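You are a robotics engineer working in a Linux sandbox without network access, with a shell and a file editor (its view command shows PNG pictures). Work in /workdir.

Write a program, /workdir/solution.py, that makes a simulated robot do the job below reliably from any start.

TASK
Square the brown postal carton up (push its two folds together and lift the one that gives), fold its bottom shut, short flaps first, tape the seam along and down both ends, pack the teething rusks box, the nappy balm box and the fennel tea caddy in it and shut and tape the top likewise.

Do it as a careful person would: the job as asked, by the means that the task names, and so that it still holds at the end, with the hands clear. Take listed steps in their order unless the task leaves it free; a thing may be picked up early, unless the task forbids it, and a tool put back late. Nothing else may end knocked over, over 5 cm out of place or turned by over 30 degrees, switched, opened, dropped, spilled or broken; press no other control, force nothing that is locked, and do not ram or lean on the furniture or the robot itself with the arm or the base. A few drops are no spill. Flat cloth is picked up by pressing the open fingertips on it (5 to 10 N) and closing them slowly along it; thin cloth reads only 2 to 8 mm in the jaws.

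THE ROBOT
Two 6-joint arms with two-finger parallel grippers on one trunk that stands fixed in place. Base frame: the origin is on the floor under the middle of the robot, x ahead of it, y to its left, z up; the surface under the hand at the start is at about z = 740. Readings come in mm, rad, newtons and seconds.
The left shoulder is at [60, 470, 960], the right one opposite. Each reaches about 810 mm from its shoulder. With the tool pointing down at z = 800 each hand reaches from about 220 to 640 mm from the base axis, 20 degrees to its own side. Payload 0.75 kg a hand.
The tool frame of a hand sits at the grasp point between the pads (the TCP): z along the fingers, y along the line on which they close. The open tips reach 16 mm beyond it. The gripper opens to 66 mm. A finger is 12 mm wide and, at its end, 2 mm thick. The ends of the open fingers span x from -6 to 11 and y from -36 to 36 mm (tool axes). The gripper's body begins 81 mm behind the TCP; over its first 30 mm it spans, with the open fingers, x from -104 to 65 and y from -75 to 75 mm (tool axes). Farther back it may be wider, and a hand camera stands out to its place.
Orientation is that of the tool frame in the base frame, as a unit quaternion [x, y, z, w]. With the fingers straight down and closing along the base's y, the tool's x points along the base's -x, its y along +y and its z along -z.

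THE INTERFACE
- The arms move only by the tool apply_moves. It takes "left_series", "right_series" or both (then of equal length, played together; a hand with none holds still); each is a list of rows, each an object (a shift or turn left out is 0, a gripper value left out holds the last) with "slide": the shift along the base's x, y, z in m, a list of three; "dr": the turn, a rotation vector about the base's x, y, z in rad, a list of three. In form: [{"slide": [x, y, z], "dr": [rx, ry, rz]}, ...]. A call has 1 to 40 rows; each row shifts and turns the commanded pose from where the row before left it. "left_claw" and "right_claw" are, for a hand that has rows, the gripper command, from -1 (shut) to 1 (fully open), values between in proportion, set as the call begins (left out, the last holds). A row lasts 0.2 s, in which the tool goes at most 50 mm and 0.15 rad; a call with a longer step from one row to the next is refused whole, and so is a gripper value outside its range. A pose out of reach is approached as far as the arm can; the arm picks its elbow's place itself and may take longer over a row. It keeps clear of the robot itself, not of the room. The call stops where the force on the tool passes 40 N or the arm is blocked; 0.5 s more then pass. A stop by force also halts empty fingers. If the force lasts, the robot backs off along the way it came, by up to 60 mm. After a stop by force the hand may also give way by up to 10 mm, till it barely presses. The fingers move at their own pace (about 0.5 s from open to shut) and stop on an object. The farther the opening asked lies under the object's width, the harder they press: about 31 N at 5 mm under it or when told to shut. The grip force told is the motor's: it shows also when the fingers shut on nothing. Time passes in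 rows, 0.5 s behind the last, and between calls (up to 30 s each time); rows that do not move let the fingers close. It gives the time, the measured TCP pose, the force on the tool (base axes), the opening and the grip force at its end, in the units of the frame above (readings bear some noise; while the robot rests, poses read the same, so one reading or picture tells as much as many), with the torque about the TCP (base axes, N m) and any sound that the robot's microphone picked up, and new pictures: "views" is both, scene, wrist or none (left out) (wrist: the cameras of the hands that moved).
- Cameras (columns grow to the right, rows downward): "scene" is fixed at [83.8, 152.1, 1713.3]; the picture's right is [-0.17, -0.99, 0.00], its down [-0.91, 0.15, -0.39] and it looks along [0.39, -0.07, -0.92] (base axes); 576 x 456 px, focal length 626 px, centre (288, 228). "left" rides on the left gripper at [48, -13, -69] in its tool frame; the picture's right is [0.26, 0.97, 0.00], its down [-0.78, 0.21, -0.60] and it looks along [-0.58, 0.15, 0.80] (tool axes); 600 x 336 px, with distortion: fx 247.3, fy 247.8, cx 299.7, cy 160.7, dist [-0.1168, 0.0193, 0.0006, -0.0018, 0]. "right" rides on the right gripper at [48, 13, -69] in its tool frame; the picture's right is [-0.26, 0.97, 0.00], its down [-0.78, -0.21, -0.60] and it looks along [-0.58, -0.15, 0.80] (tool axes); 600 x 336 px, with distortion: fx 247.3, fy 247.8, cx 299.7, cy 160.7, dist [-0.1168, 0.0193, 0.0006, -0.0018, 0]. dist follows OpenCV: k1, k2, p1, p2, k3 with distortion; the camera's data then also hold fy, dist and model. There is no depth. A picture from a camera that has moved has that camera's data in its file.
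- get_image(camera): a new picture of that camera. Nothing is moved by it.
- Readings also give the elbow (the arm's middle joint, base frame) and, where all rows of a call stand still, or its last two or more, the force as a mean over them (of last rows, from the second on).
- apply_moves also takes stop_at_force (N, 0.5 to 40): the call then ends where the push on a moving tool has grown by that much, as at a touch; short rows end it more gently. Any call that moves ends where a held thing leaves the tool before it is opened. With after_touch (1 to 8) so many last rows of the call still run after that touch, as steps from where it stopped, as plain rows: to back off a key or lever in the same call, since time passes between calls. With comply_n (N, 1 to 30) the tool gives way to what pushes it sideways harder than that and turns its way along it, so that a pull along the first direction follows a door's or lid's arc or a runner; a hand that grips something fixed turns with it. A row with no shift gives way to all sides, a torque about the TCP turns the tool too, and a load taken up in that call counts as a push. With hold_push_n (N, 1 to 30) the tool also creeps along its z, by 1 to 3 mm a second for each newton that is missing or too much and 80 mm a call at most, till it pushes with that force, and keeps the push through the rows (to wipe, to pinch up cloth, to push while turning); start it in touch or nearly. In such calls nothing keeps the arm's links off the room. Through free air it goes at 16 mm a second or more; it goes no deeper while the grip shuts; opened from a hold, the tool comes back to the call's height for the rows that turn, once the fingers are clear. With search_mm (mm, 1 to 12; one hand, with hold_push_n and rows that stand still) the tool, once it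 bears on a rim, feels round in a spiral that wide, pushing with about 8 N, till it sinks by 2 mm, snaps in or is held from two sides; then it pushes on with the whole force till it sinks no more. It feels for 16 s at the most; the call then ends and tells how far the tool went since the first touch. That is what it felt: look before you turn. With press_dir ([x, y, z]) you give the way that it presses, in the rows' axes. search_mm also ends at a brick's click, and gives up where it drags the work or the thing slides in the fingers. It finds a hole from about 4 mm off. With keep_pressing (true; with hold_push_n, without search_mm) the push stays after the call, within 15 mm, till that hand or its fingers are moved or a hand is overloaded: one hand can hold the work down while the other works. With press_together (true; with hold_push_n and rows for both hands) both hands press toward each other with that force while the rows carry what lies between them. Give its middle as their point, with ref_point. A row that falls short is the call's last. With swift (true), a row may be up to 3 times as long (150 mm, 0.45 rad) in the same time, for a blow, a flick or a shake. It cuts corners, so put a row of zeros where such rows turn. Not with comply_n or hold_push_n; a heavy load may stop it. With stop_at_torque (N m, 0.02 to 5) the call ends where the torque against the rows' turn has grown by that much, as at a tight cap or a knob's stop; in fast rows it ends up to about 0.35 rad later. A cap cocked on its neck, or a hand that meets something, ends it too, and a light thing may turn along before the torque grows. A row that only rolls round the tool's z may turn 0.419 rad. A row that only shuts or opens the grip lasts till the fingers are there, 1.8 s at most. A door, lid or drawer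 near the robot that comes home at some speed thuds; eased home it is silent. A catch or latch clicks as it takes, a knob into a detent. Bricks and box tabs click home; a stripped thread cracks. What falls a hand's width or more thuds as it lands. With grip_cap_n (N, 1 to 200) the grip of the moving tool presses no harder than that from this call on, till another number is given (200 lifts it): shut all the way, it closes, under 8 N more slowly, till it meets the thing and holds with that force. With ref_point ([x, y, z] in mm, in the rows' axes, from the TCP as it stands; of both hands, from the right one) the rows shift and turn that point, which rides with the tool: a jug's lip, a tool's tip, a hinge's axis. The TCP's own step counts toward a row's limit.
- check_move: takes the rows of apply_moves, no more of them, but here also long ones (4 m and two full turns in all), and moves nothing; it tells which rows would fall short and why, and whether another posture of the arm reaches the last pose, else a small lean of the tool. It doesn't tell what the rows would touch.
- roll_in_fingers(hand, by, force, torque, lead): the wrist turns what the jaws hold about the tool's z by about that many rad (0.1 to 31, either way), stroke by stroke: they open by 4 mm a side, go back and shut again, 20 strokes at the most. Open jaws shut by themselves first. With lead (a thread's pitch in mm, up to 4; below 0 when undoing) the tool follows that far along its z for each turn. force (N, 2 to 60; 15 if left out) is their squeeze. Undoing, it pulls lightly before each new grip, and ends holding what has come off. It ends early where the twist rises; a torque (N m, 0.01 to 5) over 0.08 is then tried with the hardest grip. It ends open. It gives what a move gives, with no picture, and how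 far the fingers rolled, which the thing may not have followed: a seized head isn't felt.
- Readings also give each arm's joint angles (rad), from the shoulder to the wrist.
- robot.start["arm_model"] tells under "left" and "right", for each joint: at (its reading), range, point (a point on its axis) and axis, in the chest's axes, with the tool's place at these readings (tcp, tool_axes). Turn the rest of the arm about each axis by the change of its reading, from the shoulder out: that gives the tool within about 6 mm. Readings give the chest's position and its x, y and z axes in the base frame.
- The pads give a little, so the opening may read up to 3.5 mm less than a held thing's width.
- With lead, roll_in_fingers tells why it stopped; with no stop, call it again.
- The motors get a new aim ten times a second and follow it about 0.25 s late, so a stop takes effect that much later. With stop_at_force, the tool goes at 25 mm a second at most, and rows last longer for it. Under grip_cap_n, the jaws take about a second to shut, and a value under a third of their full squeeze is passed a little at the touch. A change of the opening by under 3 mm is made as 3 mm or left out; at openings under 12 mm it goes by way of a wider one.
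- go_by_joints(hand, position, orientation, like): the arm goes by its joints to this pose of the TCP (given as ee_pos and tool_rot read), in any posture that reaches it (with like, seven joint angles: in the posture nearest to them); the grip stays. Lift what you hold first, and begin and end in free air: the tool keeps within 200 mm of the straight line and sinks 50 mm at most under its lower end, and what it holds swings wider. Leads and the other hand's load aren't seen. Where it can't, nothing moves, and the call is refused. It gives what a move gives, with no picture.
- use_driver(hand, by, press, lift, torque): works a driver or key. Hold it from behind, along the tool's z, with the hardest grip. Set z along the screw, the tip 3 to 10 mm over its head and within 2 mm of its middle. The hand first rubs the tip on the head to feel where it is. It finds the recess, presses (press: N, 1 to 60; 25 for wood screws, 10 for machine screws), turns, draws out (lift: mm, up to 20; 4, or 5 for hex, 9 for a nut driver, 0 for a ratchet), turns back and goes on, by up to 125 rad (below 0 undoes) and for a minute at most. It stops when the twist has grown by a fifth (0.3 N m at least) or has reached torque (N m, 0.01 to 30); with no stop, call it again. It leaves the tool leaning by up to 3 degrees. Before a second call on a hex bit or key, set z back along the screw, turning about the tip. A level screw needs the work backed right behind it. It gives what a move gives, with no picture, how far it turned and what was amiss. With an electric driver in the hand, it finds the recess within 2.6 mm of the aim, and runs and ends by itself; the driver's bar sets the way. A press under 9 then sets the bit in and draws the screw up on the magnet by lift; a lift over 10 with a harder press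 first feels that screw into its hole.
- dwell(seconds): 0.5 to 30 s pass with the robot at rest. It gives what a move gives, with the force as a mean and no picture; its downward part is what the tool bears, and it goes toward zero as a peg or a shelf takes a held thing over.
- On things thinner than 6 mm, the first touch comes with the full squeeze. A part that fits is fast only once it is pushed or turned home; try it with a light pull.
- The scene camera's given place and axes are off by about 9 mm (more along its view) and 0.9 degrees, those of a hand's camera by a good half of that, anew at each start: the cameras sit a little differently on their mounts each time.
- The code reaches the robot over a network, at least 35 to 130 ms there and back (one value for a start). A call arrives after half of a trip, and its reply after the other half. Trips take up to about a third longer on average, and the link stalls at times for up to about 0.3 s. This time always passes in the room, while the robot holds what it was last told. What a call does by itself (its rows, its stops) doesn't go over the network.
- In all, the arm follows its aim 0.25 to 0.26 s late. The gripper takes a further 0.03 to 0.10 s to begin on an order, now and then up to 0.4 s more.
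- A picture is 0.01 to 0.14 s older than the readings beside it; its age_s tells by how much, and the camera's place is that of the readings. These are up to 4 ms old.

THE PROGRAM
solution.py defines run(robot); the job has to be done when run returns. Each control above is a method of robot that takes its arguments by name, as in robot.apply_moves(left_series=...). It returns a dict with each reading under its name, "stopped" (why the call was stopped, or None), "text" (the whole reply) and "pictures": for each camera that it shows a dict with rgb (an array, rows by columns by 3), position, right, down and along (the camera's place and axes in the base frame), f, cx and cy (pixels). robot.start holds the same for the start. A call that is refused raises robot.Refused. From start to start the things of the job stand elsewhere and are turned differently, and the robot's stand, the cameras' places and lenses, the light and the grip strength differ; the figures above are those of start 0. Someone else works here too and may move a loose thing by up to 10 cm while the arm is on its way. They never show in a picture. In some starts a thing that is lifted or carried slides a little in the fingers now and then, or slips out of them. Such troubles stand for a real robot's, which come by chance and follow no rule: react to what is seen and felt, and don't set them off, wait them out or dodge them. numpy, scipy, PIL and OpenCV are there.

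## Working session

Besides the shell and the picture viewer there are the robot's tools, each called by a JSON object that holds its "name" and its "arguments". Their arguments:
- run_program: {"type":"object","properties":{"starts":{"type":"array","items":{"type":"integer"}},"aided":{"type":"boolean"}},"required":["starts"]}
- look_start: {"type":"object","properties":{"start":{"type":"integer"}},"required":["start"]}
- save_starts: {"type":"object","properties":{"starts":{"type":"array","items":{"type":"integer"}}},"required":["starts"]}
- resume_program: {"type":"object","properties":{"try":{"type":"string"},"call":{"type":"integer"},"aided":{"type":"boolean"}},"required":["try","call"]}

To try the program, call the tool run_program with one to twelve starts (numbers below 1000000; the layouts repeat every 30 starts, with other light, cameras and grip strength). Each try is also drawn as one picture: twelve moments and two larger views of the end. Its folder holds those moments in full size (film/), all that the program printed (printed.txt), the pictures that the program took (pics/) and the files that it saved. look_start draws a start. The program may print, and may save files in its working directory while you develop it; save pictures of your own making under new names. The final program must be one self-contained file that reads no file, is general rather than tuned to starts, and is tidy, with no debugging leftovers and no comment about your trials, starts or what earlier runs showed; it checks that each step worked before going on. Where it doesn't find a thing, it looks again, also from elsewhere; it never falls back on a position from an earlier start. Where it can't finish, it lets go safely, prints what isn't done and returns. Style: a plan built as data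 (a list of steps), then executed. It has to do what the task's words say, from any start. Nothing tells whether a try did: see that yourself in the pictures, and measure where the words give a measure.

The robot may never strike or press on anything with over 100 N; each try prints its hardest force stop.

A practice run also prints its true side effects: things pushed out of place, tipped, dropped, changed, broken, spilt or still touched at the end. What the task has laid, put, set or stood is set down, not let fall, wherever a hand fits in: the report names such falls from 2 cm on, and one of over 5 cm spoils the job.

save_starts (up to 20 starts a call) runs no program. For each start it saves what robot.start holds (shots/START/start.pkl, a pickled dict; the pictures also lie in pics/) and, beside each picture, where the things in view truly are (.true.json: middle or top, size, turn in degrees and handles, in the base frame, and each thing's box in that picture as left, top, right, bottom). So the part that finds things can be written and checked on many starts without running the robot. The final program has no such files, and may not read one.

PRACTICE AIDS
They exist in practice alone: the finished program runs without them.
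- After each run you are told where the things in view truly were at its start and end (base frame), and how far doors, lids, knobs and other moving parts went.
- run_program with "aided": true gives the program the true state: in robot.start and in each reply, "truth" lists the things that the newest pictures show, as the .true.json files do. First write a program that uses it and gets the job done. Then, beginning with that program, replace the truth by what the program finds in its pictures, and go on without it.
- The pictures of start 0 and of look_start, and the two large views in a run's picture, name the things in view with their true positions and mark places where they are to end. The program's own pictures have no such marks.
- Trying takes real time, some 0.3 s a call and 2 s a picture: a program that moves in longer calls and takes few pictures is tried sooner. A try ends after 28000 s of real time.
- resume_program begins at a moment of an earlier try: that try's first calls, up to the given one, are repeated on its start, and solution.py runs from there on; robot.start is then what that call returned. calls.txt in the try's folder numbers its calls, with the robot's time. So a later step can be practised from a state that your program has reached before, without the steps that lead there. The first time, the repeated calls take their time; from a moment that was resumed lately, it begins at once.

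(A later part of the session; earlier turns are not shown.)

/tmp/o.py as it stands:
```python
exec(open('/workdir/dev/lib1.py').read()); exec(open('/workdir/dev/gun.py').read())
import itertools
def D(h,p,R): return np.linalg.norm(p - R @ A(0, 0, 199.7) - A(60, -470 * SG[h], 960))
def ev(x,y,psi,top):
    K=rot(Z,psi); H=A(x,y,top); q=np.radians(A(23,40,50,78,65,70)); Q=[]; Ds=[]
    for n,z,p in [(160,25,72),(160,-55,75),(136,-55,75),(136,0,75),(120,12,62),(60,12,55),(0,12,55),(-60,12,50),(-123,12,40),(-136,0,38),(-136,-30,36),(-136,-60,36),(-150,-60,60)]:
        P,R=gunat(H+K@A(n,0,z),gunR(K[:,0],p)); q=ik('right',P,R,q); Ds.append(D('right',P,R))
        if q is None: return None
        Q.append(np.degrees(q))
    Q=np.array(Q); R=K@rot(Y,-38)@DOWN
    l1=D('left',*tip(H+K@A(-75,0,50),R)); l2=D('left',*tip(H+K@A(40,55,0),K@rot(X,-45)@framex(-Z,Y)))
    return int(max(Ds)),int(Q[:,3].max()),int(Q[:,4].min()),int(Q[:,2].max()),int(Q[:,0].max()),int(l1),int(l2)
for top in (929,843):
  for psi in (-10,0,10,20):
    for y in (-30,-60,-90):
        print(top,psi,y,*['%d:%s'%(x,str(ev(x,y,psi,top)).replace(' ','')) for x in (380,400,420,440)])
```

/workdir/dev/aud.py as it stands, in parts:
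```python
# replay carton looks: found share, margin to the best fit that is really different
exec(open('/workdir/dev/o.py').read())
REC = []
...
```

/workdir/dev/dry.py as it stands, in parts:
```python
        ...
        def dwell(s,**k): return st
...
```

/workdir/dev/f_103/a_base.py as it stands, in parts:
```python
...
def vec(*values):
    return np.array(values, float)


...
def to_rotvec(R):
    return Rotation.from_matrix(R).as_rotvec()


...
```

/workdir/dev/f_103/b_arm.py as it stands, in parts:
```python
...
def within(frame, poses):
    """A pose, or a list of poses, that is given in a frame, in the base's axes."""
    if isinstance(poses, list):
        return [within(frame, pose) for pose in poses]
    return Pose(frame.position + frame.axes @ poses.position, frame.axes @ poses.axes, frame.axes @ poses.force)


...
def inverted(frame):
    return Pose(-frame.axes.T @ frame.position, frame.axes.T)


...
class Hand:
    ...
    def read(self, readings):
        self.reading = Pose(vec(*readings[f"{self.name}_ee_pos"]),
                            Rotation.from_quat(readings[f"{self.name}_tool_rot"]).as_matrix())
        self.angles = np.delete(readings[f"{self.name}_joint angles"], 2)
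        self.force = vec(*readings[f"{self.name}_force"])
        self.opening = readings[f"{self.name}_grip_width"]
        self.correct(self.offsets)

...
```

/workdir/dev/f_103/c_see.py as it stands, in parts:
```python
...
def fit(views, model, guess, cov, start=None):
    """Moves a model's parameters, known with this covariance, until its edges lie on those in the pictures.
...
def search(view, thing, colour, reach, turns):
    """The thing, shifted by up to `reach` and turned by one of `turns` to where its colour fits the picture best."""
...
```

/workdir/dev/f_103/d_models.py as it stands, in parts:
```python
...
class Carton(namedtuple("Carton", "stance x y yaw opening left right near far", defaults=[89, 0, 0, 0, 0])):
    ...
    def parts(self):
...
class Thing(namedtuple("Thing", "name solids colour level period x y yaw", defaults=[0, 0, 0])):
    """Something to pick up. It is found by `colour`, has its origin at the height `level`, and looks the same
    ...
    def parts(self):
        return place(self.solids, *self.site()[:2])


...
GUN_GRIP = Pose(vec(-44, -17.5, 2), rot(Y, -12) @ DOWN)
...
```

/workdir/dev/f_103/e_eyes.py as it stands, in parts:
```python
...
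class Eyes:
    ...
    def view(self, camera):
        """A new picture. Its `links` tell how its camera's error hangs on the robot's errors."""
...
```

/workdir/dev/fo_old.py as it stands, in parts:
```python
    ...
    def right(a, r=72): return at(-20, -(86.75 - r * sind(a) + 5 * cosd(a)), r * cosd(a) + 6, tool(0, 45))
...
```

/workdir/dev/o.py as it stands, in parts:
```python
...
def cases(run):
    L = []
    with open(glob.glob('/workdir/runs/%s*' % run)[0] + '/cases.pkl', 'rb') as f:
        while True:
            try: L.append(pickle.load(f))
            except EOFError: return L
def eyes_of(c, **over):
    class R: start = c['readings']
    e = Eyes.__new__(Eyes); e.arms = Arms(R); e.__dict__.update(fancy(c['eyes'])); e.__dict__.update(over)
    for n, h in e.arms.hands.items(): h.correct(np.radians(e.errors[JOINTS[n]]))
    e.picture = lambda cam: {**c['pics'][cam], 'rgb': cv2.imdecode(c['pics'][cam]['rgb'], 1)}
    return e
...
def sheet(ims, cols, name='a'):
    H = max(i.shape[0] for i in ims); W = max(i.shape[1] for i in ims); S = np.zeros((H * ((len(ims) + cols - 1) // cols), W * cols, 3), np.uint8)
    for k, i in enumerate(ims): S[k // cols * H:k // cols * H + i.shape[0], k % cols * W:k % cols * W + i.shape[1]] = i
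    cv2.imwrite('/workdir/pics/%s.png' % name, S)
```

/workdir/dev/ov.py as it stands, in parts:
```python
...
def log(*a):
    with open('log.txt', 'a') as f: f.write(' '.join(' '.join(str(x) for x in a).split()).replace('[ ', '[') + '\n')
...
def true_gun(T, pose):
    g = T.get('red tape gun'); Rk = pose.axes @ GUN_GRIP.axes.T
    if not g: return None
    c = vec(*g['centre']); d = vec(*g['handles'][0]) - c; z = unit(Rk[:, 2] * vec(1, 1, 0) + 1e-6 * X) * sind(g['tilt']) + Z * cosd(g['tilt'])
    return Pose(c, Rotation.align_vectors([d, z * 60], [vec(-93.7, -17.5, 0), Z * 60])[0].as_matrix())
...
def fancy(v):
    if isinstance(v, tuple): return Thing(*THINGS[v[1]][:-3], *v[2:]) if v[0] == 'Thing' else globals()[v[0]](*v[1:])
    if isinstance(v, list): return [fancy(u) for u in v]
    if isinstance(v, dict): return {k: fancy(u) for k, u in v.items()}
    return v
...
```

View /workdir/runs/105_start135/film.png

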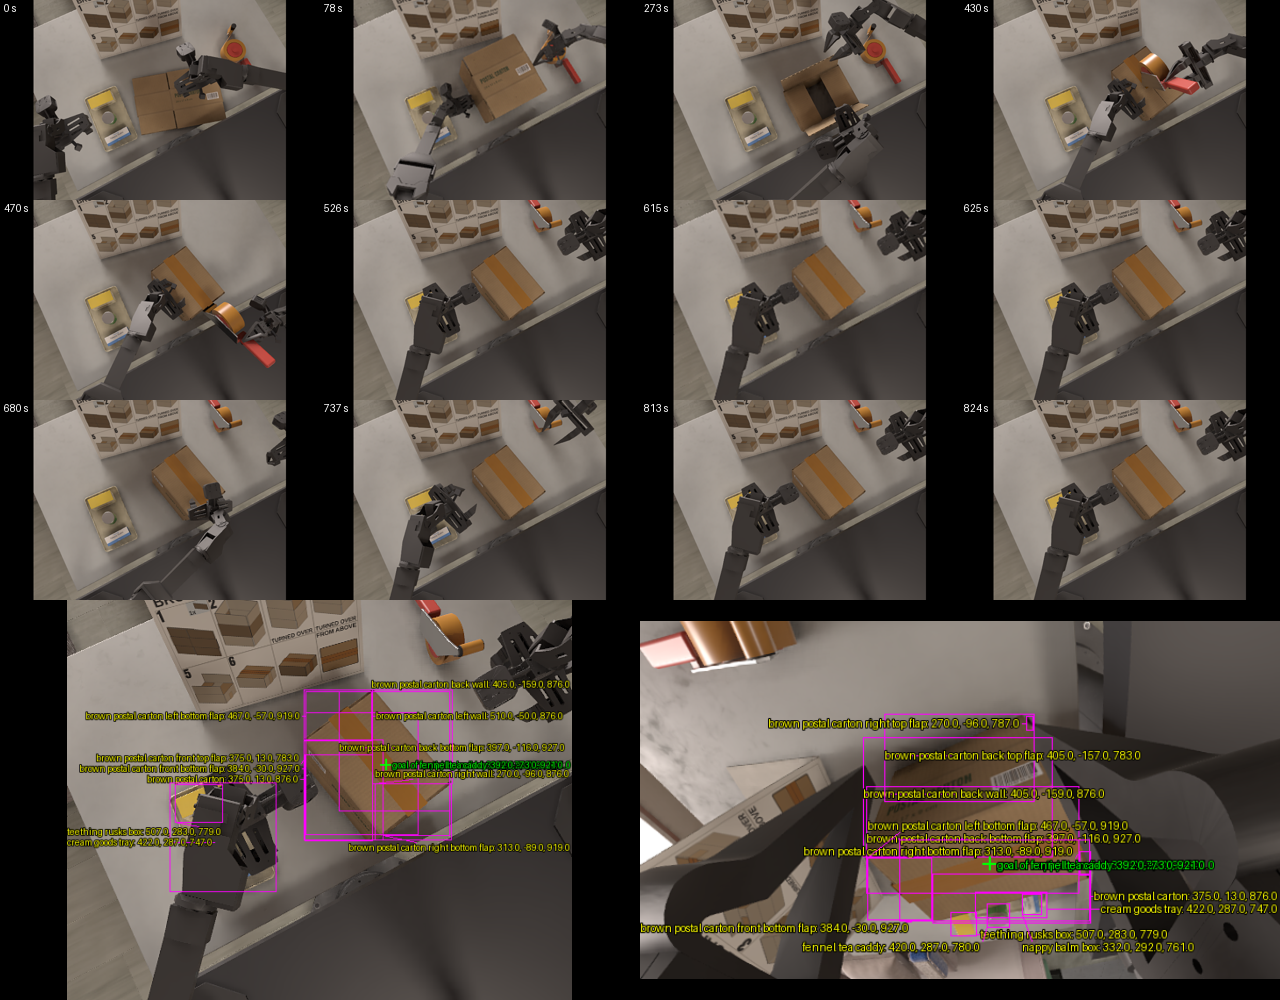

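```bash
cd /workdir; awk '$1>=246 && $1<=282' runs/105_start135/moves.txt | cut -c1-120; grep -n "^ *27[1-4]\b" runs/105_start135/calls.txt | cut -c1-300; echo; awk '($1>=336 && $1<=362) || ($1>=386 && $1<=399)' runs/105_start147/moves.txt | cut -c1-120; grep -a "balm" runs/105_start147/checks.txt | cut -c1-120 | head -12
```

```text
247 r [103 -101 1034] e[4.2 2.1 4.2] 2.4 F[-3 1 1] w23.4
251 r [108 -103 1018] e[9. 0.4 1. ] 3.2 F[-6 0 2] w23.7
255 r [110 -103 1010] e[12.1 -0.6 0.2] 4.0 F[-7 -5 2] w24.2
259 r [97 -98 1073] e[-0.3 1.1 3.4] 0.9 F[2 2 -11] w24.4
263 r [108 -100 1141] e[0.8 0. 2.9] 1.1 F[2 2 -10] w24.4
267 r [252 -277 1189] e[1.5 -1.6 4. ] 1.2 F[-5 2 -8] w24.4
271 l [362 -20 937] e[0.1 -2.7 4.5] 0.4 F[6 -8 -3] w66.0
272 l [339 93 1046] e[-1.4 -1.3 2.2] 0.2 F[6 -8 1] w66.0
277 l [337 94 1050] e[-0.7 0.7 4.4] 0.6 F[3 -4 -2] w66.0
277 r [387 -423 1030] e[0. 0. 0.1] 0.1 F[-1 0 0] w0.0
278 l [338 94 1051] e[-0.7 0.7 4.9] 0.5 F[4 -3 -2] w66.0
278 r [387 -423 1030] e[0.1 -0.1 0.2] 0.1 F[1 -1 0] w40.0
279 l [335 117 1095] e[1.7 -1.5 8.5] 1.1 F[1 -1 -6] w66.0
279 r [384 -463 1091] e[0.3 -1. 3.3] 0.7 F[0 0 -6] w40.0
280 l [335 118 1094] e[1.7 -0.6 8.1] 0.9 F[4 -4 0] w66.0
280 r [384 -463 1092] e[0.2 -0.7 4.9] 0.8 F[5 -4 -1] w66.0
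281 l [359 191 1046] e[-0.6 0.7 2.1] 0.4 F[-7 7 -5] w66.0
281 r [361 -289 1046] e[1.5 1.1 1.8] 0.4 F[2 1 -4] w66.0
271:271 494.6 s apply_moves
272:272 497.1 s apply_moves
273:273 501.3 s apply_moves
274:274 502.9 s dwell

337 l [339 349 893] e[-0.7 -0.2 0.7] 0.1 F[0 0 4] w66.0
339 l [339 329 817] e[-0.8 1.3 0.1] 0.3 F[1 1 5] w66.0
341 l [339 328 816] e[-1.4 -0.4 -1.3] 0.6 F[-1 1 3] w58.0
342 l [362 300 804] e[-0. -1. -0.2] 0.5 F[-5 3 2] w58.0
343 l [364 301 762] e[1.2 0.1 -0.3] 0.6 F[-1 0 3] w58.0
344 l [363 302 761] e[0.3 0.5 -1. ] 0.3 F[2 0 4] w38.2
345 l [362 302 791] e[-0.2 0.5 -0.7] 0.5 F[1 0 -8] w35.6
346 l [406 245 962] e[0.9 0.5 -0.8] 0.5 F[-7 5 -4] w34.3
348 l [400 34 963] e[-0. -0.8 -0.3] 0.2 F[-7 12 -4] w34.3
349 l [400 35 815] e[0. 0.1 -0.2] 0.4 F[0 0 2] w34.1
350 l [399 35 766] e[-0.8 -0.1 1.2] 0.4 F[0 -2 4] w33.3
351 l [340 38 769] e[1.5 1.8 -1.6] 0.3 F[7 -12 -6] w33.3
354 l [363 302 963] e[0.7 1.2 0.6] 0.4 F[10 -4 -2] w33.3
356 l [362 302 962] e[-0.2 1.1 0.2] 0.5 F[10 -4 -1] w33.3
358 l [362 302 962] e[-0.6 1.2 -0.2] 0.3 F[7 -3 0] w33.3
359 l [362 302 962] e[-0.5 0.7 0. ] 0.1 F[6 -3 0] w33.3
359 r [415 -152 1000] e[-2.3 -1.4 6.4] 0.5 F[0 0 0] w40.6
360 l [362 301 962] e[-0.6 -0.4 -0.1] 0.2 F[7 -2 0] w40.3
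360 r [415 -152 999] e[-2.3 -1.5 6.2] 0.5 F[3 3 3] w40.6
361 l [363 309 1075] e[1. -0.2 0.6] 0.7 F[-4 2 -5] w40.3
361 r [417 -168 1076] e[0.3 -0.9 0.1] 0.4 F[-10 -6 -6] w40.6
362 l [362 310 1076] e[-0.1 0.1 2. ] 0.5 F[-5 2 -4] w66.0
362 r [417 -168 1076] e[-0.1 -1. 0.6] 0.2 F[-8 -5 -5] w66.0
387 l [361 322 818] e[-0.7 0.1 0.7] 0.5 F[1 -1 4] w66.0
389 l [361 321 817] e[-0.8 -0.4 0.1] 0.4 F[0 -1 4] w58.0
390 l [362 295 804] e[0. -0.6 -0. ] 0.3 F[-6 3 2] w58.0
391 l [361 295 762] e[-1.2 -0.9 -0.2] 0.3 F[2 -1 4] w58.0
392 l [361 295 760] e[-1.7 -0.5 -1.5] 0.1 F[2 0 5] w33.3
396 l [360 295 760] e[-1.8 -0.5 -1.5] 0.2 F[1 -2 5] w33.3
396 r [359 -292 1048] e[-1.4 -1.9 3.6] 0.6 F[4 2 4] w66.0
397 l [360 295 761] e[-1.8 -0.4 -1.4] 0.3 F[2 -1 0] w40.3
397 r [359 -292 1047] e[-1.5 -2. 3.4] 0.5 F[3 2 2] w66.0
398 l [363 306 1073] e[0.8 1.7 -1.1] 0.4 F[-2 2 -5] w40.3
398 r [362 -290 1094] e[2.1 -0.3 0.2] 0.4 F[-6 -3 -4] w66.0
399 l [363 305 1076] e[0.8 1. 1.2] 0.3 F[-3 2 -5] w66.0
399 r [362 -290 1094] e[2. -0.3 0.2] 0.4 F[2 2 2] w66.0
pack|the nappy balm box isn't to be seen|1|1.1 5.6 66.0 40.6 88.2 -22.4 -24.6 2.3 -0.7
pack|the nappy balm box isn't in the fingers|1|1.2 6.1 38.2 40.6 88.2 -22.4 -24.6 2.3 -0.7
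pack|the nappy balm box isn't in the fingers|1|0.9 6.5 34.3 40.6 88.2 -22.6 -24.3 0.9 -1.5
pack|the nappy balm box doesn't go down|1|1.5 6.6 33.3 40.6 88.2 -22.6 -24.3 0.9 -1.5
pack|the nappy balm box doesn't get to its spot|1|2.8 6.6 33.3 40.6 87.9 -22.5 -24.6 0.2 -0.2
pack|the nappy balm box isn't in the fingers|0|2.8 6.6 33.3 40.6 87.9 -22.5 -24.6 0.2 -0.2
pack|the nappy balm box isn't in the fingers|0|1.5 6.8 33.3 40.6 87.9 -22.5 -24.6 0.2 -0.2
pack|the nappy balm box isn't in the fingers|0|1.1 6.8 33.3 40.6 87.9 -22.5 -24.6 0.2 -0.2
pack|the nappy balm box isn't in the fingers|0|1.4 6.8 33.3 40.6 87.9 -22.5 -24.6 0.2 -0.2
pack|the nappy balm box isn't to be seen|1|0.4 3.5 66.0 66.0 88.1 -23.3 -25.3 -1.5 0.4
pack|the nappy balm box isn't in the fingers|0|2.3 4.2 33.3 66.0 88.1 -23.3 -25.3 -1.5 0.4
pack|the nappy balm box isn't to be seen|1|0.6 2.7 66.0 66.0 88.2 -23.3 -25.6 -1.5 0.2
```

```bash
cd /workdir; python3 - <<'E'
import cv2, glob, numpy as np
def get(run, cam, n):
    exec_ = sorted(glob.glob('/workdir/runs/%s/pics/*_%s.png' % (run, cam))); return exec_
exec(open('/workdir/dev/o.py').read())
ims = []
for C in cases('105_start147'):
    if C['n'] in (338, 340, 381, 388):
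        im = cv2.imdecode(C['pics']['left']['rgb'], 1)[..., ::-1].copy(); cv2.putText(im, str(C['n']), (3, 12), 0, .5, (0, 255, 255), 1); ims.append(im)
        print(C['n'], {k: (v['centre'], v.get('yaw'), v.get('tilt')) for k, v in C['T'].items() if 'balm' in k or 'caddy' in k})
    if C['n'] in (347, 352):
        im = cv2.imdecode(C['pics']['scene']['rgb'], 1)[..., ::-1][60:396].copy(); cv2.putText(im, str(C['n']), (3, 12), 0, .5, (0, 255, 255), 1); ims.append(im)
        print(C['n'], {k: (v['centre'], v.get('yaw'), v.get('tilt')) for k, v in C['T'].items() if 'balm' in k or 'caddy' in k})
sheet(ims, 2)
E
```

```text
338 {'nappy balm box': ([345.0, 290.0, 761.0], -86.0, 0), 'fennel tea caddy': ([433.0, 290.0, 780.0], -90.0, 0)}
340 {'nappy balm box': ([375.0, 288.0, 761.0], -89.0, 0), 'fennel tea caddy': ([433.0, 290.0, 780.0], -90.0, 0)}
347 {'nappy balm box': ([424.0, 238.0, 959.0], -31.0, 87), 'fennel tea caddy': ([448.0, 288.0, 780.0], -95.0, 0)}
352 {'nappy balm box': ([363.0, 41.0, 771.0], 0.0, 91), 'fennel tea caddy': ([448.0, 288.0, 780.0], -95.0, 0)}
381 {'nappy balm box': ([364.0, 284.0, 764.0], -87.0, 90), 'fennel tea caddy': ([448.0, 288.0, 780.0], -95.0, 0)}
388 {'nappy balm box': ([364.0, 284.0, 764.0], -87.0, 90), 'fennel tea caddy': ([448.0, 288.0, 780.0], -95.0, 0)}
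```

View /workdir/pics/a.png

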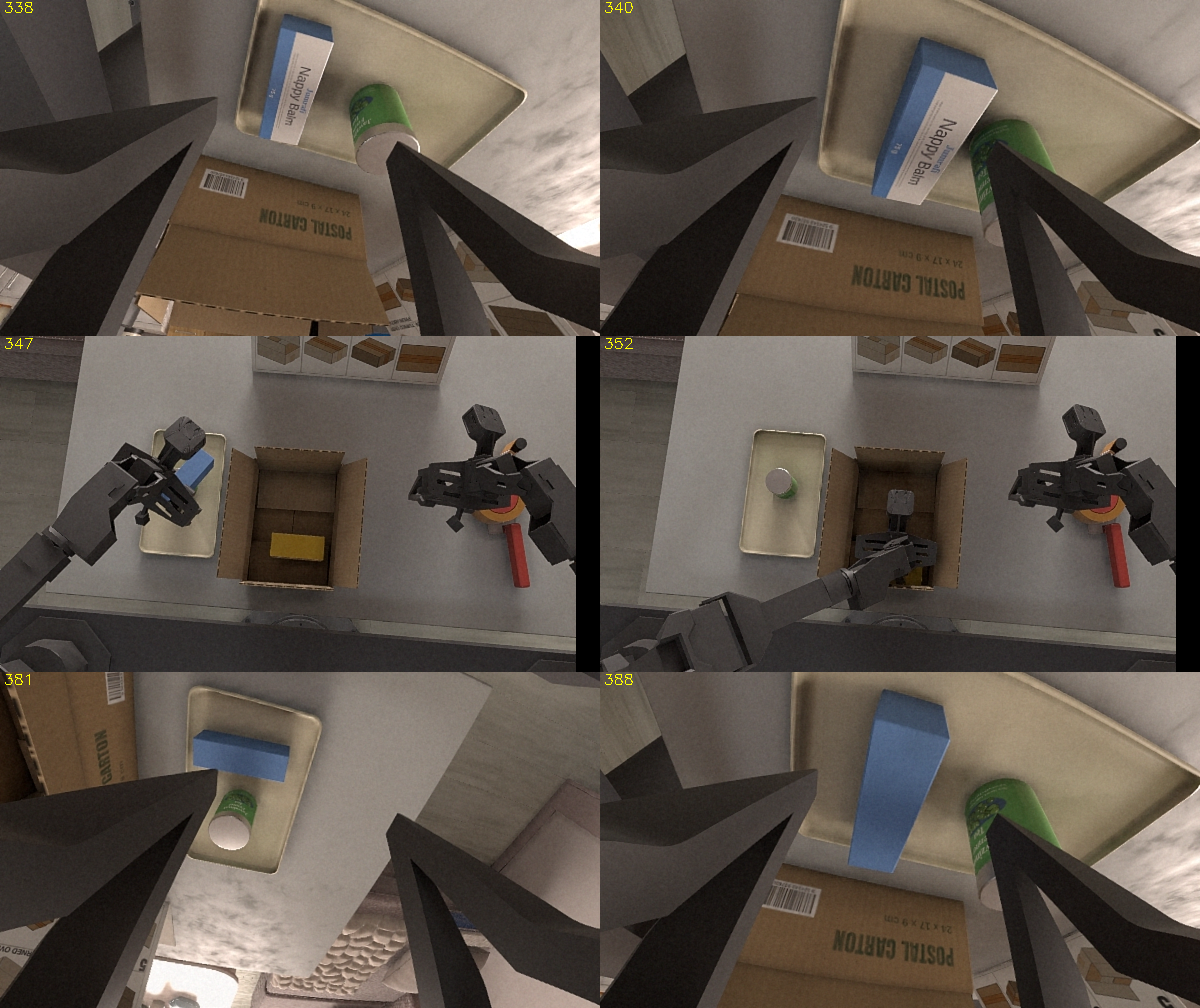

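```bash
cd /workdir; python3 - <<'E'
import glob, re, os
for d in sorted(glob.glob('runs/10[235]_start*')):
    L = [l for l in open(d + '/log.txt') if ' T [' in l]; out = []; cur = ''
    for l in L:
        m = re.match(r'\d+ T \[(.*?)\] (\(.*?\))? ?> \[(.*?)\] p(\d+).* M(\S+) w(\d+) D\d+ ?(.*)', l); w = list(map(int, m[1].split())); t = list(map(int, m[3].split()))
        if w[0] == -135 and w[2] == 28: cur += ' %g:%d/p%s%s' % (eval(m[2])[0], t[2], m[4], '*' * m[7].count('rip'))
        if w[0] == -157: out.append(cur + ' => p%s w%s' % (m[4], m[6])); cur = ''
    print(os.path.basename(d)[9:], ' |'.join(out))
E
python3 - <<'E'
exec(open('/workdir/dev/o.py').read())
for C in cases('105_start147'):
    if C['n'] == 340:
        e = eyes_of(C); cam, th, reach = fancy(C['args']); v = e.view(cam); print('was', th[-3:])
        turns = np.array_split(range(-th.period // 2, th.period // 2 + 1, 10), 1 + th.period // 180)
        G = [th, *(search(v, th, th.colour, far, some) for some in turns for far in (25, reach))]
        links = np.vstack([np.zeros((3, 30)), v.links]); cov = links @ e.cov @ links.T + np.diag(np.r_[8, 8, 6, v.doubt] ** 2)
        print(np.sqrt(np.diag(cov)))
        for g in G:
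            f = fit({3: v}, lambda x: Thing(*th[:-3], *x[:3]).parts(), np.r_[g[-3:], np.zeros(6)], cov); print(vec(*g[-3:]), f.x, f.found, f.score)
E
```

```text
101  6:-14/p28* 7.5:-32/p29* 9:-47/p30* => p46 w23 | 6:-14/p30* 7.5:-33/p31* 9:-47/p32* => p44 w23
102  6:-24/p32 7.5:-30/p34 9:-34/p35* 10.5:-49/p36* => p55 w27 | 6:-26/p34 7.5:-30/p36 9:-32/p36* 10.5:-49/p38* => p45 w24
103  6:-24/p33* 7.5:-42/p33 9:-52/p35* => p52 w25 | 6:-24/p33* 7.5:-42/p34* 9:-52/p36 => p47 w24
107  6:-18/p30* 7.5:-36/p31* 9:-48/p32* => p49 w25 | 6:-20/p31* 7.5:-38/p33* 9:-48/p34* => p44 w23
109  6:-22/p31 7.5:-27/p32* 9:-43/p33* 10.5:-50/p34 => p52 w26 | 6:-25/p32 7.5:-28/p34* 9:-46/p35* => p44 w24
120  6:-22/p31* 7.5:-40/p32* 9:-54/p34* => p51 w25 | 6:-27/p34* 7.5:-45/p35* => p48 w24
44  6:-22/p31 7.5:-26/p32 9:-31/p33 10.5:-33/p34* 12:-55/p37* => p56 w27 | 6:-26/p32 7.5:-30/p33 9:-31/p34 10.5:-35/p36* 12:-53/p37* => p44 w23
91  6:-26/p33* 7.5:-47/p34 9:-49/p36* => p52 w26 | 6:-19/p31 7.5:-26/p34* 9:-44/p35* => p48 w24
121  6:-11/p28* 7.5:-29/p29* 9:-45/p30* => p47 w23
122  6:-24/p31 7.5:-30/p33* 9:-48/p35* 10.5:-52/p36 => p54 w26 | 6:-29/p34* 7.5:-46/p35* => p48 w24
123  6:-13/p28* 7.5:-33/p30* 9:-47/p30* => p47 w24 | 6:-17/p30* 7.5:-34/p31* 9:-47/p31* => p46 w23
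124  6:-17/p30* 7.5:-38/p32* 9:-49/p33* => p48 w24 | 6:-24/p31* 7.5:-37/p32 9:-49/p33* => p46 w23
125  6:-19/p30* 7.5:-35/p30* 9:-48/p32* => p48 w24 | 6:-21/p32* 7.5:-34/p32* 9:-49/p35* => p46 w23
126  6:-12/p29* 7.5:-30/p30* 9:-51/p33* => p48 w24 | 6:-23/p33* 7.5:-40/p33 9:-50/p36* => p47 w24
127  6:-18/p30* 7.5:-33/p30* 9:-52/p32* => p48 w24 | 6:-20/p31* 7.5:-37/p32* 9:-51/p34* => p46 w23
128  6:-18/p31* 7.5:-35/p31* 9:-50/p33* => p48 w24 | 6:-21/p32* 7.5:-38/p33* 9:-47/p34* => p43 w23
129  6:-19/p31* 7.5:-38/p32* 9:-48/p33* => p49 w24 | 6:-18/p32* 7.5:-37/p34* 9:-46/p35* => p46 w24
130  6:-14/p28* 7.5:-31/p29* 9:-47/p30* => p45 w23 | 6:-13/p29* 7.5:-35/p32* 9:-48/p32* => p44 w23
131  6:-20/p30* 7.5:-38/p31* 9:-51/p33* => p48 w24 | 6:-21/p31* 7.5:-39/p33 9:-48/p34* => p47 w24
132  6:-16/p29* 7.5:-31/p29* 9:-48/p30* => p47 w24 | 6:-18/p31* 7.5:-34/p32* 9:-52/p34* => p43 w23
121  6:-17/p29* 7.5:-35/p30* 9:-48/p30* => p47 w24 | 6:-20/p31* 7.5:-37/p32* 9:-47/p34* => p44 w23
133  6:-15/p30* 7.5:-36/p31* 9:-50/p32* => p47 w24 | 6:-17/p30* 7.5:-35/p31* 9:-50/p32* => p44 w23
134  6:-15/p27* 7.5:-34/p28* 9:-47/p29* => p45 w24 | 6:-19/p30* 7.5:-39/p32* 9:-45/p32* => p44 w23
135  6:-17/p30* 7.5:-40/p32* 9:-51/p33* => p48 w24
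136  6:-18/p30* 7.5:-38/p31* 9:-52/p33* => p48 w24 | 6:-20/p32* 7.5:-36/p32* 9:-49/p33* => p45 w23
137  6:-11/p27* 7.5:-33/p30* 9:-47/p30* => p46 w24 | 6:-16/p30* 7.5:-35/p32* 9:-47/p32* => p44 w23
138  6:-18/p30* 7.5:-37/p31* 9:-49/p32* => p47 w24 | 6:-19/p32* 7.5:-36/p33* 9:-46/p34* => p47 w24
139  6:-18/p29* 7.5:-34/p30* 9:-51/p31* => p48 w24 | 6:-26/p32* 7.5:-46/p34* => p45 w23
146  6:-14/p28* 7.5:-31/p29* 9:-46/p30* => p46 w24 | 6:-18/p30* 7.5:-35/p30* 9:-49/p32* => p44 w23
147  6:-14/p28* 7.5:-30/p28* 9:-51/p31* => p46 w24
was (np.float64(342.777733148827), np.float64(288.5951369138957), np.float64(-85.95536811770354))
[8.  8.  6.  0.3 0.5 0.5 1.7 1.4 1.1]
[342.8 288.6 -86. ] [361.5 286.4 -88.4  -0.    0.2  -0.   -0.9   0.    0.3] [1.] 15.247398140217658
[363.4 285.2 -86. ] [362.8 286.2 -88.3  -0.    0.    0.    0.1  -0.1   0.4] [1.] 18.26043198144281
[363.4 285.2 -86. ] [362.8 286.2 -88.3  -0.    0.    0.    0.1  -0.1   0.4] [1.] 18.26043198144281
[363.4 285.2 -76. ] [362.9 286.2 -88.2  -0.1   0.    0.1   0.1  -0.1   0.4] [1.] 16.243447991112856
[363.4 285.2 -76. ] [362.9 286.2 -88.2  -0.1   0.    0.1   0.1  -0.1   0.4] [1.] 16.243447991112856
```

```bash
cd /workdir; sed -n '/===== 11 set/,/===== 13 pack/p' runs/105_start147/log.txt | cut -c1-120; cat > solution.py <<'E'
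import numpy as np
def run(robot):
    def show(r, tag):
        t = robot.get_image(camera='right'); robot.get_image(camera='scene')
        g = [x for x in t['truth'] if 'gun' in x['name']]
        print(tag, r['time_s'], r['right_ee_pos'], r['right_grip_width'], r['right_grasp_force'], r['stopped'], r.get('heard'), [(x['centre'], x['yaw'], x['tilt']) for x in g])
    show(robot.dwell(seconds=0.5), 'after')
    show(robot.dwell(seconds=1), 'after')
E
python3 - <<'E'
exec(open('/workdir/dev/o.py').read())
for C in cases('105_start135'):
    if C['kind'] == 'held' and C['n'] in (166, 246, 258, 262, 266, 270):
        e = eyes_of(C); h = e.arms.right.pose; t = true_gun(C['T'], h)
        if t:
            g = within(inverted(t), h); print(C['n'], 'grip in gun', g.position, np.degrees(to_rotvec(g.axes @ GUN_GRIP.axes.T)), e.arms.right.opening, C['readings']['right_grasp_force'])
E
```

```text
===== 11 set_upright call 291 t563
298 carton 3 on end [416 -19 0 88 1 0 0 0] err [-6.8 -5.9 -0.8] [0 1 0 0 -3] 0.7s
309 carton 1 upright [381 50 -1 88 -24 -25 0 0] err [-5.5 -2.2 0.1] [1 2 0 -2 2] 0.3s
===== 12 pack call 309 t604
312 teething [520 290 -90] err [-0.1 0.5 -0.1]
314 teething [520 290 -90] err [-3.4 -1. 0.2]
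316 teething [520 290 -90] err [-3. -0.3 -0.4]
323 carton 1 upright [382 50 -1 88 -24 -25 0 0] err [-5.5 -2.3 0.1] [0 2 0 -2 2] 0.2s
328 carton 1 upright [382 50 -1 88 -24 -25 0 0] err [-9.3 -2.1 0.1] [0 2 0 2 -1] 0.3s
332 COLOUR kraft median 0.00 42 of 42
===== 13 pack call 333 t649
166 grip in gun [-47.6 -23.5  -0.2] [ 0.1 -0.1  1.1] 21.6 26.1
246 grip in gun [-49.8 -20.   -2.8] [1.4 2.6 0.2] 21.6 25.6
258 grip in gun [-51.9 -18.2  -3. ] [ 0.9  3.  11.3] 24.2 26.0
262 grip in gun [-51.4 -19.7  -4.2] [ 1.4  3.5 11. ] 24.4 25.6
266 grip in gun [-50.9 -21.1  -4.7] [ 1.5  3.9 11.4] 24.4 26.5
270 grip in gun [-50.5 -23.4  -3.4] [ 1.2  3.6 11.6] 24.4 25.5
```

{"name": "resume_program", "arguments": {"try": "runs/105_start135", "call": 273, "aided": true}}

```text
start 135: the program ran to its end; ended at 504 s after 6 calls; force stops 0; side effects: none; picture: runs/106_start135/film.png
truly, at the start (base frame, mm): brown postal carton middle [384.0, 46.0, 742.0], turned -107.0 degrees; teething rusks box middle [507.0, 283.0, 779.0], turned -93.0 degrees; brown postal carton inside top [341.0, 59.0, 828.0], turned -107.0 degrees; nappy balm box middle [332.0, 292.0, 761.0], turned -89.0 degrees; fennel tea caddy middle [420.0, 287.0, 780.0], turned -93.0 degrees; brown postal carton back wall middle [334.0, -116.0, 752.0], turned to 178.0 degrees (shut 90.0, open 0.0); brown postal carton back bottom flap middle [244.0, -89.0, 752.0], turned to 0.0 degrees (shut 90.0, open 0.0); brown postal carton back top flap middle [423.0, -144.0, 752.0], turned to 0.0 degrees (shut 90.0, open 0.0); brown postal carton left wall middle [394.0, 79.0, 749.0], turned to 2.0 degrees (shut 90.0, open 0.0); cream goods tray middle [422.0, 287.0, 747.0], turned -93.0 degrees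; brown postal carton front bottom flap middle [294.0, 73.0, 742.0], turned to 0.0 degrees (shut 90.0, open 0.0); brown postal carton front top flap middle [473.0, 18.0, 742.0], turned to 0.0 degrees (shut 90.0, open 0.0); brown postal carton left bottom flap middle [308.0, 106.0, 749.0], turned to 0.0 degrees (shut 90.0, open 0.0); brown postal carton left top flap middle [480.0, 53.0, 749.0], turned to 0.0 degrees (shut 90.0, open 0.0); red tape gun middle [403.0, -384.0, 769.0], turned 1.0 degrees; postal carton leaflet middle [762.0, -12.0, 873.0], turned -100.0 degrees
truly, at the end (base frame, mm): brown postal carton middle [372.0, 17.0, 876.0], turned -169.0 degrees; teething rusks box middle [507.0, 283.0, 779.0], turned -93.0 degrees; brown postal carton inside top [389.0, -68.0, 921.0], turned -169.0 degrees; nappy balm box middle [332.0, 292.0, 761.0], turned -89.0 degrees; fennel tea caddy middle [420.0, 287.0, 780.0], turned -93.0 degrees; brown postal carton front bottom flap middle [381.0, -25.0, 927.0], turned to 90.6 degrees (shut 90.0, open 0.0); brown postal carton right bottom flap middle [310.0, -84.0, 919.0], turned to 96.1 degrees (shut 90.0, open 0.0); brown postal carton left bottom flap middle [465.0, -52.0, 917.0], turned to 98.8 degrees (shut 90.0, open 0.0); brown postal carton back bottom flap middle [394.0, -111.0, 927.0], turned to 90.2 degrees (shut 90.0, open 0.0); brown postal carton right wall middle [267.0, -91.0, 876.0], turned to 88.7 degrees (shut 90.0, open 0.0); brown postal carton left wall middle [507.0, -45.0, 876.0], turned to 88.7 degrees (shut 90.0, open 0.0); brown postal carton front top flap middle [372.0, 17.0, 783.0], turned to 0.2 degrees (shut 90.0, open 0.0); brown postal carton back wall middle [402.0, -154.0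, 876.0], turned to 91.3 degrees (shut 90.0, open 0.0); red tape gun middle [635.0, -402.0, 789.0], turned 170.0 degrees; brown postal carton right top flap middle [267.0, -91.0, 787.0], turned to 0.0 degrees (shut 90.0, open 0.0); brown postal carton left top flap middle [507.0, -45.0, 787.0], turned to -0.0 degrees (shut 90.0, open 0.0)
truly, parts that move: brown postal carton back wall turns from 90 (shut) to 0 (open) degrees: 178 at the start, 45 to 178 on the way, 91.3 at the end; brown postal carton back bottom flap turns from 90 (shut) to 0 (open) degrees: 0 at the start, -32.6 to 90.5 on the way, 90.2 at the end; brown postal carton back top flap turns from 90 (shut) to 0 (open) degrees: 0 at the start, -1.2 to 0.9 on the way, -0.6 at the end; brown postal carton left wall turns from 90 (shut) to 0 (open) degrees: 2 at the start, 2 to 135 on the way, 88.7 at the end; brown postal carton front bottom flap turns from 90 (shut) to 0 (open) degrees: 0 at the start, -31.3 to 90.6 on the way, 90.6 at the end; brown postal carton front top flap turns from 90 (shut) to 0 (open) degrees: 0 at the start, -1.7 to 2.5 on the way, 0.2 at the end; brown postal carton left bottom flap turns from 90 (shut) to 0 (open) degrees: 0 at the start, -1.2 to 157.1 on the way, 98.8 at the end; brown postal carton left top flap turns from 90 (shut) to 0 (open) degrees: 0 at the start, 0 to 0 on the way, -0 at the end
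after 502.4 [387.9, -435.1, 1020.0] 0.0 18.3 None None [([635.0, -402.0, 789.0], 170.0, 90)]
after 504.1 [387.9, -435.1, 1020.1] 0.0 18.5 None None [([635.0, -402.0, 789.0], 170.0, 90)]
```

```bash
cd /workdir; ls -d runs/* | wc -l; grep -a -H "STOP\|TROUBLE" runs/0[89]*/log.txt runs/1*/log.txt 2>/dev/null | grep -av injected | sed 's/runs\///; s/\/log.txt:/ /; s/stopped in row//; s/; the commanded.*//' | grep -av "TROUBLE  *[0-9]* (" | cut -c1-100 | awk '{k=$0; sub(/ [0-9]+ STOP/, " STOP", k); if (k != p) print; p = k}' | head -70; echo; ls -d runs/08[2-9]* runs/09* runs/10* | sed 's/.*start//' | sort -n | uniq | wc -l
```

```text
227
080_start35 60 STOP  13 (right hand): the held thing left the tool
080_start35 TROUBLE the tape gun isn't to be seen in the hand
080_start37 TROUBLE the fold didn't lift
080_start42 61 STOP  9 (right hand): the held thing left the tool
080_start42 TROUBLE the tape doesn't hold the flaps down
080_start43 TROUBLE the fold didn't lift
082_start31 68 STOP  11 (right hand): the held thing left the tool
082_start31 TROUBLE the fennel tea caddy isn't to be seen in the carton
082_start32 70 STOP  20 (right hand): the held thing left the tool
082_start32 TROUBLE the fennel tea caddy isn't to be seen in the carton
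082_start33 TROUBLE the fennel tea caddy isn't to be seen in the carton
082_start34 63 STOP  1 (right hand): the held thing left the tool
082_start34 TROUBLE the fennel tea caddy isn't to be seen in the carton
082_start36 67 STOP  10 (right hand): the held thing left the tool
082_start36 TROUBLE the fennel tea caddy isn't to be seen in the carton
082_start38 TROUBLE the fennel tea caddy isn't to be seen in the carton
083_start39 TROUBLE the fennel tea caddy isn't to be seen in the carton
083_start39 TROUBLE the fennel tea caddy isn't to be seen
083_start40 71 STOP  10 (right hand): the held thing left the tool
083_start40 339 STOP  6 (left hand): the held thing left the tool
083_start40 TROUBLE the nappy balm box isn't in the fingers
083_start40 TROUBLE the fennel tea caddy isn't to be seen in the carton
083_start40 TROUBLE the fennel tea caddy isn't to be seen
083_start41 TROUBLE the roller doesn't get down the near end
083_start41 TROUBLE the fennel tea caddy isn't to be seen in the carton
083_start41 TROUBLE the fennel tea caddy isn't to be seen
083_start44 63 STOP  1 (right hand): the held thing left the tool
083_start44 68 STOP  7 (right hand): the held thing left the tool
083_start44 TROUBLE the fennel tea caddy isn't to be seen in the carton
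083_start44 TROUBLE the fennel tea caddy isn't to be seen
083_start45 TROUBLE the fennel tea caddy isn't to be seen in the carton
083_start45 TROUBLE the fennel tea caddy isn't to be seen
083_start46 154 STOP  7 (right hand): the held thing left the tool
083_start46 TROUBLE the tape gun isn't to be seen in the hand
083_start46 TROUBLE the fennel tea caddy isn't to be seen in the carton
083_start46 TROUBLE the fennel tea caddy isn't to be seen
084_start40 72 STOP  13 (right hand): the held thing left the tool
084_start46 65 STOP  10 (right hand): the held thing left the tool
084_start47 67 STOP  10 (right hand): the held thing left the tool
084_start48 70 STOP  10 (right hand): the held thing left the tool
086_start31 TROUBLE the right hand can't reach [481. 6. 994.]
086_start31 TROUBLE the right hand can't reach [476. 8. 996.]
086_start31 TROUBLE the right hand can't reach [479. 9. 994.]
086_start32 TROUBLE the carton isn't to be seen as expected
086_start33 507 STOP  5 (left hand): the held thing left the tool
086_start34 68 STOP  7 (right hand): the held thing left the tool
086_start34 TROUBLE the fingers met nothing
087_start31 68 STOP  7 (right hand): the held thing left the tool
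087_start32 83 STOP  9 (right hand): the force on the tool passed its limit at 46 N (the reading
087_start32 98 STOP  9 (right hand): the force on the tool passed its limit at 44 N (the reading
087_start32 113 STOP  9 (right hand): the force on the tool passed its limit at 50 N (the reading
087_start33 TROUBLE the fingers met nothing
087_start33 262 STOP  37 (right hand): the force on the tool passed its limit at 42 N (the readin
087_start33 TROUBLE the carton isn't to be seen as expected
087_start34 67 STOP  18 (right hand): the held thing left the tool
089_start32 TROUBLE the carton isn't to be seen as expected
089_start34 TROUBLE the carton isn't to be seen as expected
089_start61 TROUBLE the fingers met nothing
089_start62 TROUBLE the left long flap doesn't go down
089_start62 658 STOP  5 (left hand): the held thing left the tool
089_start62 TROUBLE the tape gun isn't to be seen in the hand
089_start62 TROUBLE the left hand can't reach [323. -167. 861.]
089_start62 TROUBLE the left hand can't reach [417. -161. 916.]
089_start62 TROUBLE the left hand can't reach [416. -160. 916.]
089_start63 105 STOP  18 (right hand): the held thing left the tool
089_start63 164 STOP  38 (left hand): the force on the tool passed its limit at 40 N (the reading
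089_start63 TROUBLE the carton isn't to be seen as expected
089_start64 67 STOP  16 (right hand): the held thing left the tool
089_start64 TROUBLE the tape gun isn't to be seen in the hand
089_start64 TROUBLE the left hand can't reach [437. -148. 920.]

83
```

```bash
cd /workdir; for d in runs/08[3-9]* runs/09* runs/10*; do [ -f $d/log.txt ] && awk -v d=${d#runs/} '/^=====/{s=$3} /STOP.*left the tool/ && s!="square_up" {print d, s, $1, $7, $8}' $d/log.txt; done | tr '\n' ';'; echo; grep -a -A12 "154 STOP" runs/083_start46/log.txt | cut -c1-100 | head -8; for d in runs/09* runs/10*; do [ -f $d/log.txt ] && awk -v d=${d#runs/} '/^=====/{p=""} / err / && $2!="carton" {split($0,a,"["); split(a[2],b," "); k=$2; if (p==k && (b[1]-x)^2+(b[2]-y)^2>25) print d, $1, k, "moved", b[1]-x, b[2]-y; p=k; x=b[1]; y=b[2]}' $d/log.txt; done | tr '\n' ';'
```

```text
083_start40 pack 339 (left hand):;083_start46 tape_seam 154 (right hand):;086_start33 pack 507 (left hand):;089_start62 pack 658 (left hand):;089_start67 pack 666 (left hand):;091_start90 pack 348 (left hand):;094_start90 pack 350 (left hand):;095_start95 pack 346 (left hand):;096_start107 pack 343 (left hand):;103_start128 pack 346 (left hand):;105_start135 tape_seam 273 (right hand):;
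154 STOP stopped in row 7 (right hand): the held thing left the tool; the commanded pose is now the
159 T [160 50 56] (0, 0) > [136 -116 64] p65 M0.0 w0 D509
163 T [160 40 56] > [209 -356 -160] p-0 e [-61 357 190] M0.0 w0 D519
167 T [158 -44 58] > [209 -356 -160] p-0 e [-23 355 123] M-0.0 w0 D495
TROUBLE the tape gun isn't to be seen in the hand
176 carton 1 inverted [376 -75 10 91 54 54 96 999] err [-1.8 -3.3 -0.7] [-1 -74 -74 -4 0] 1.2s
177 carton 1 inverted [376 -75 10 91 54 54 96 999] err [-1.7 -3. -0.6] [-1 -34 -74 -4 0] 1.3s
178 carton 1 inverted [376 -75 10 91 54 54 96 999] err [-2.9 -2.2 -0.9] [0 -33 -74 -4 0] 1.2s
091_start72 335 nappy moved 28 10;091_start76 343 nappy moved 28 -10;091_start90 334 nappy moved 29 -8;094_start90 336 nappy moved 29 -8;095_start98 338 nappy moved 22 -21;095_start99 340 nappy moved 28 -12;105_start139 347 nappy moved 30 0;105_start146 335 nappy moved 24 18;105_start147 340 nappy moved 30 -2;
```

```bash
cd /workdir; for r in 091_start72 091_start76 091_start90 095_start98 095_start99 105_start139 105_start146 105_start147; do echo -n "$r: "; grep -a "nappy ba \[" runs/$r/log.txt | sed 's/nappy ba//; s/ err.*//' | tr '\n' ' '; echo; done; python3 - <<'E'
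import glob, re, numpy as np, collections
D = collections.defaultdict(list)
for d in sorted(glob.glob('/workdir/runs/09[56]*') + glob.glob('/workdir/runs/10[235]*')):
    seq = []
    for l in list(open(d + '/log.txt')) + ['=====']:
        m = re.match(r'\d+ (\w+) \w* ?\[(.*?)\] err \[(.*?)\]', l)
        if m and m[1] != 'carton': seq.append((m[1], np.array(m[2].split(), float), np.array(m[3].split(), float)))
        elif l.startswith('====='):
            if len(seq) == 3 and (seq[0][1] == seq[2][1]).all(): D[seq[0][0]].append([np.hypot(*(seq[k + 1][2] - seq[k][2])[:2]) for k in (0, 1)])
            seq = []
for k, v in D.items(): v = np.sort(np.array(v), 0); print(k, len(v), v[-3:, 0].round(1), v[-3:, 1].round(1))
E
grep -a "143\|^15[0-9]" runs/083_start46/log.txt | cut -c1-100 | head -3; python3 - <<'E'
import glob, collections, numpy as np
D = collections.defaultdict(list)
for f in glob.glob('/workdir/runs/105_*/checks.txt'):
    if '147' in f or '135' in f: continue
    for l in open(f):
        s, c, ok, v = l.strip().split('|'); D[(s, c)].append(list(map(float, v.split())))
for (s, c), v in D.items():
    v = np.array(v)
    for key, cols in (('go down', [0, 1]), ('its spot', [0]), ('fingers', [2] if s == 'pack' else [3]), ('missed its', [2, 3]), ('sprang', [4, 7, 8]), ('spread', [5, 6]), ("isn't square", [4]), ('got away', [5, 6])):
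        if key in c: print(s[:22], '|', c[:45], len(v), ' '.join('%.1f..%.1f' % (v[:, k].min(), v[:, k].max()) for k in cols))
E
```

```text
091_start72: 331  [334 275 -64] 333  [334 275 -64] 335  [362 285 -65] 339  [362 285 -65] 341  [362 285 -65] 343  [362 285 -65] 
091_start76: 339  [343 308 -92] 341  [343 308 -92] 343  [371 298 -92] 347  [371 298 -92] 349  [371 298 -92] 351  [371 298 -92] 
091_start90: 330  [319 297 -76] 332  [319 297 -76] 334  [348 289 -76] 338  [348 289 -76] 340  [348 289 -76] 342  [348 289 -76] 371  [337 345 -83] 373  [337 345 -83] 375  [337 345 -83] 
095_start98: 334  [378 293 -92] 336  [378 293 -92] 338  [400 272 -91] 342  [400 272 -91] 344  [400 272 -91] 346  [400 272 -91] 
095_start99: 336  [400 284 -92] 338  [400 284 -92] 340  [428 272 -92] 344  [428 272 -92] 346  [428 272 -92] 348  [428 272 -92] 
105_start139: 343  [316 279 -78] 345  [316 279 -78] 347  [346 279 -79] 351  [346 279 -79] 353  [346 279 -79] 355  [346 279 -79] 
105_start146: 331  [345 290 -86] 333  [345 290 -86] 335  [369 308 -87] 339  [369 308 -87] 341  [369 308 -87] 343  [369 308 -87] 
105_start147: 336  [345 290 -86] 338  [345 290 -86] 340  [375 288 -89] 381  [364 284 -87] 384  [364 284 -87] 386  [364 284 -87] 388  [364 284 -87] 418  [365 284 -88] 421  [365 284 -88] 423  [365 284 -88] 425  [365 284 -88] 455  [367 284 -88] 458  [367 284 -88] 460  [367 284 -88] 462  [367 284 -88] 
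tape 101 [3.5 4.5 6.2] [2.5 2.5 2.7]
teething 53 [6.6 7.2 8.9] [1.8 1.9 1.9]
nappy 51 [4.4 5.4 8.6] [2.  2.3 2.4]
fennel 51 [6.4 6.6 6.6] [2.3 2.4 2.8]
154 STOP stopped in row 7 (right hand): the held thing left the tool; the commanded pose is now the
159 T [160 50 56] (0, 0) > [136 -116 64] p65 M0.0 w0 D509
353 T [-143 8 28] > [-135 -3 1] p29 e [-9 2 7] M0.3 w22 D180
square_up | the fingers missed the fold 8 0.0..0.0
square_up | the carton sprang back 8 83.5..88.8 0.0..0.0 0.0..0.0
stand_up | the carton isn't square 8 85.5..88.8
stand_up | a hand missed its flap 8 2.3..2.6 2.4..2.7
spread_long_flaps | a hand missed its flap 8 2.3..2.4 2.3..2.7
spread_long_flaps | the long flaps didn't stay spread 8 -13.7..-12.5 -14.9..-12.8
fold_bottom_short_flap | the short flaps sprang back 8 89.7..91.9 92.2..96.2 94.1..95.4
slide | a hand missed its flap 24 2.3..2.6 2.3..2.7
fold_bottom_long_flaps | the left long flap doesn't go down 8 2.7..4.4 2.2..3.4
fold_bottom_long_flaps | the right long flap doesn't go down 8 2.7..4.4 2.2..3.4
hold_shut | a long flap got away 16 90.0..90.0 90.0..90.0
tape_seam | the tape gun's handle isn't in the fingers 449 21.6..24.8
set_upright | a hand missed its flap 8 2.3..2.4 2.3..2.7
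pack | the teething rusks box isn't in the fingers 24 45.1..45.2
pack | the teething rusks box doesn't go down 8 0.8..7.2 1.8..4.3
pack | the teething rusks box doesn't get to its spo 8 1.8..4.6
pack | the nappy balm box isn't in the fingers 24 38.9..39.4
pack | the nappy balm box doesn't go down 8 0.8..2.6 3.7..6.1
pack | the nappy balm box doesn't get to its spot 8 2.2..4.8
pack | the fennel tea caddy isn't in the fingers 24 50.8..51.3
pack | the fennel tea caddy doesn't go down 8 1.0..2.5 4.2..6.8
pack | the fennel tea caddy doesn't get to its spot 8 1.0..2.6
fold_top_short_flaps | the far flap sprang back 8 87.9..89.6 54.2..57.8 93.7..95.2
fold_top_long_flaps | the right long flap doesn't go down 8 3.7..5.0 2.1..4.3
fold_top_long_flaps | the left long flap doesn't go down 8 2.6..4.5 2.1..4.1
```

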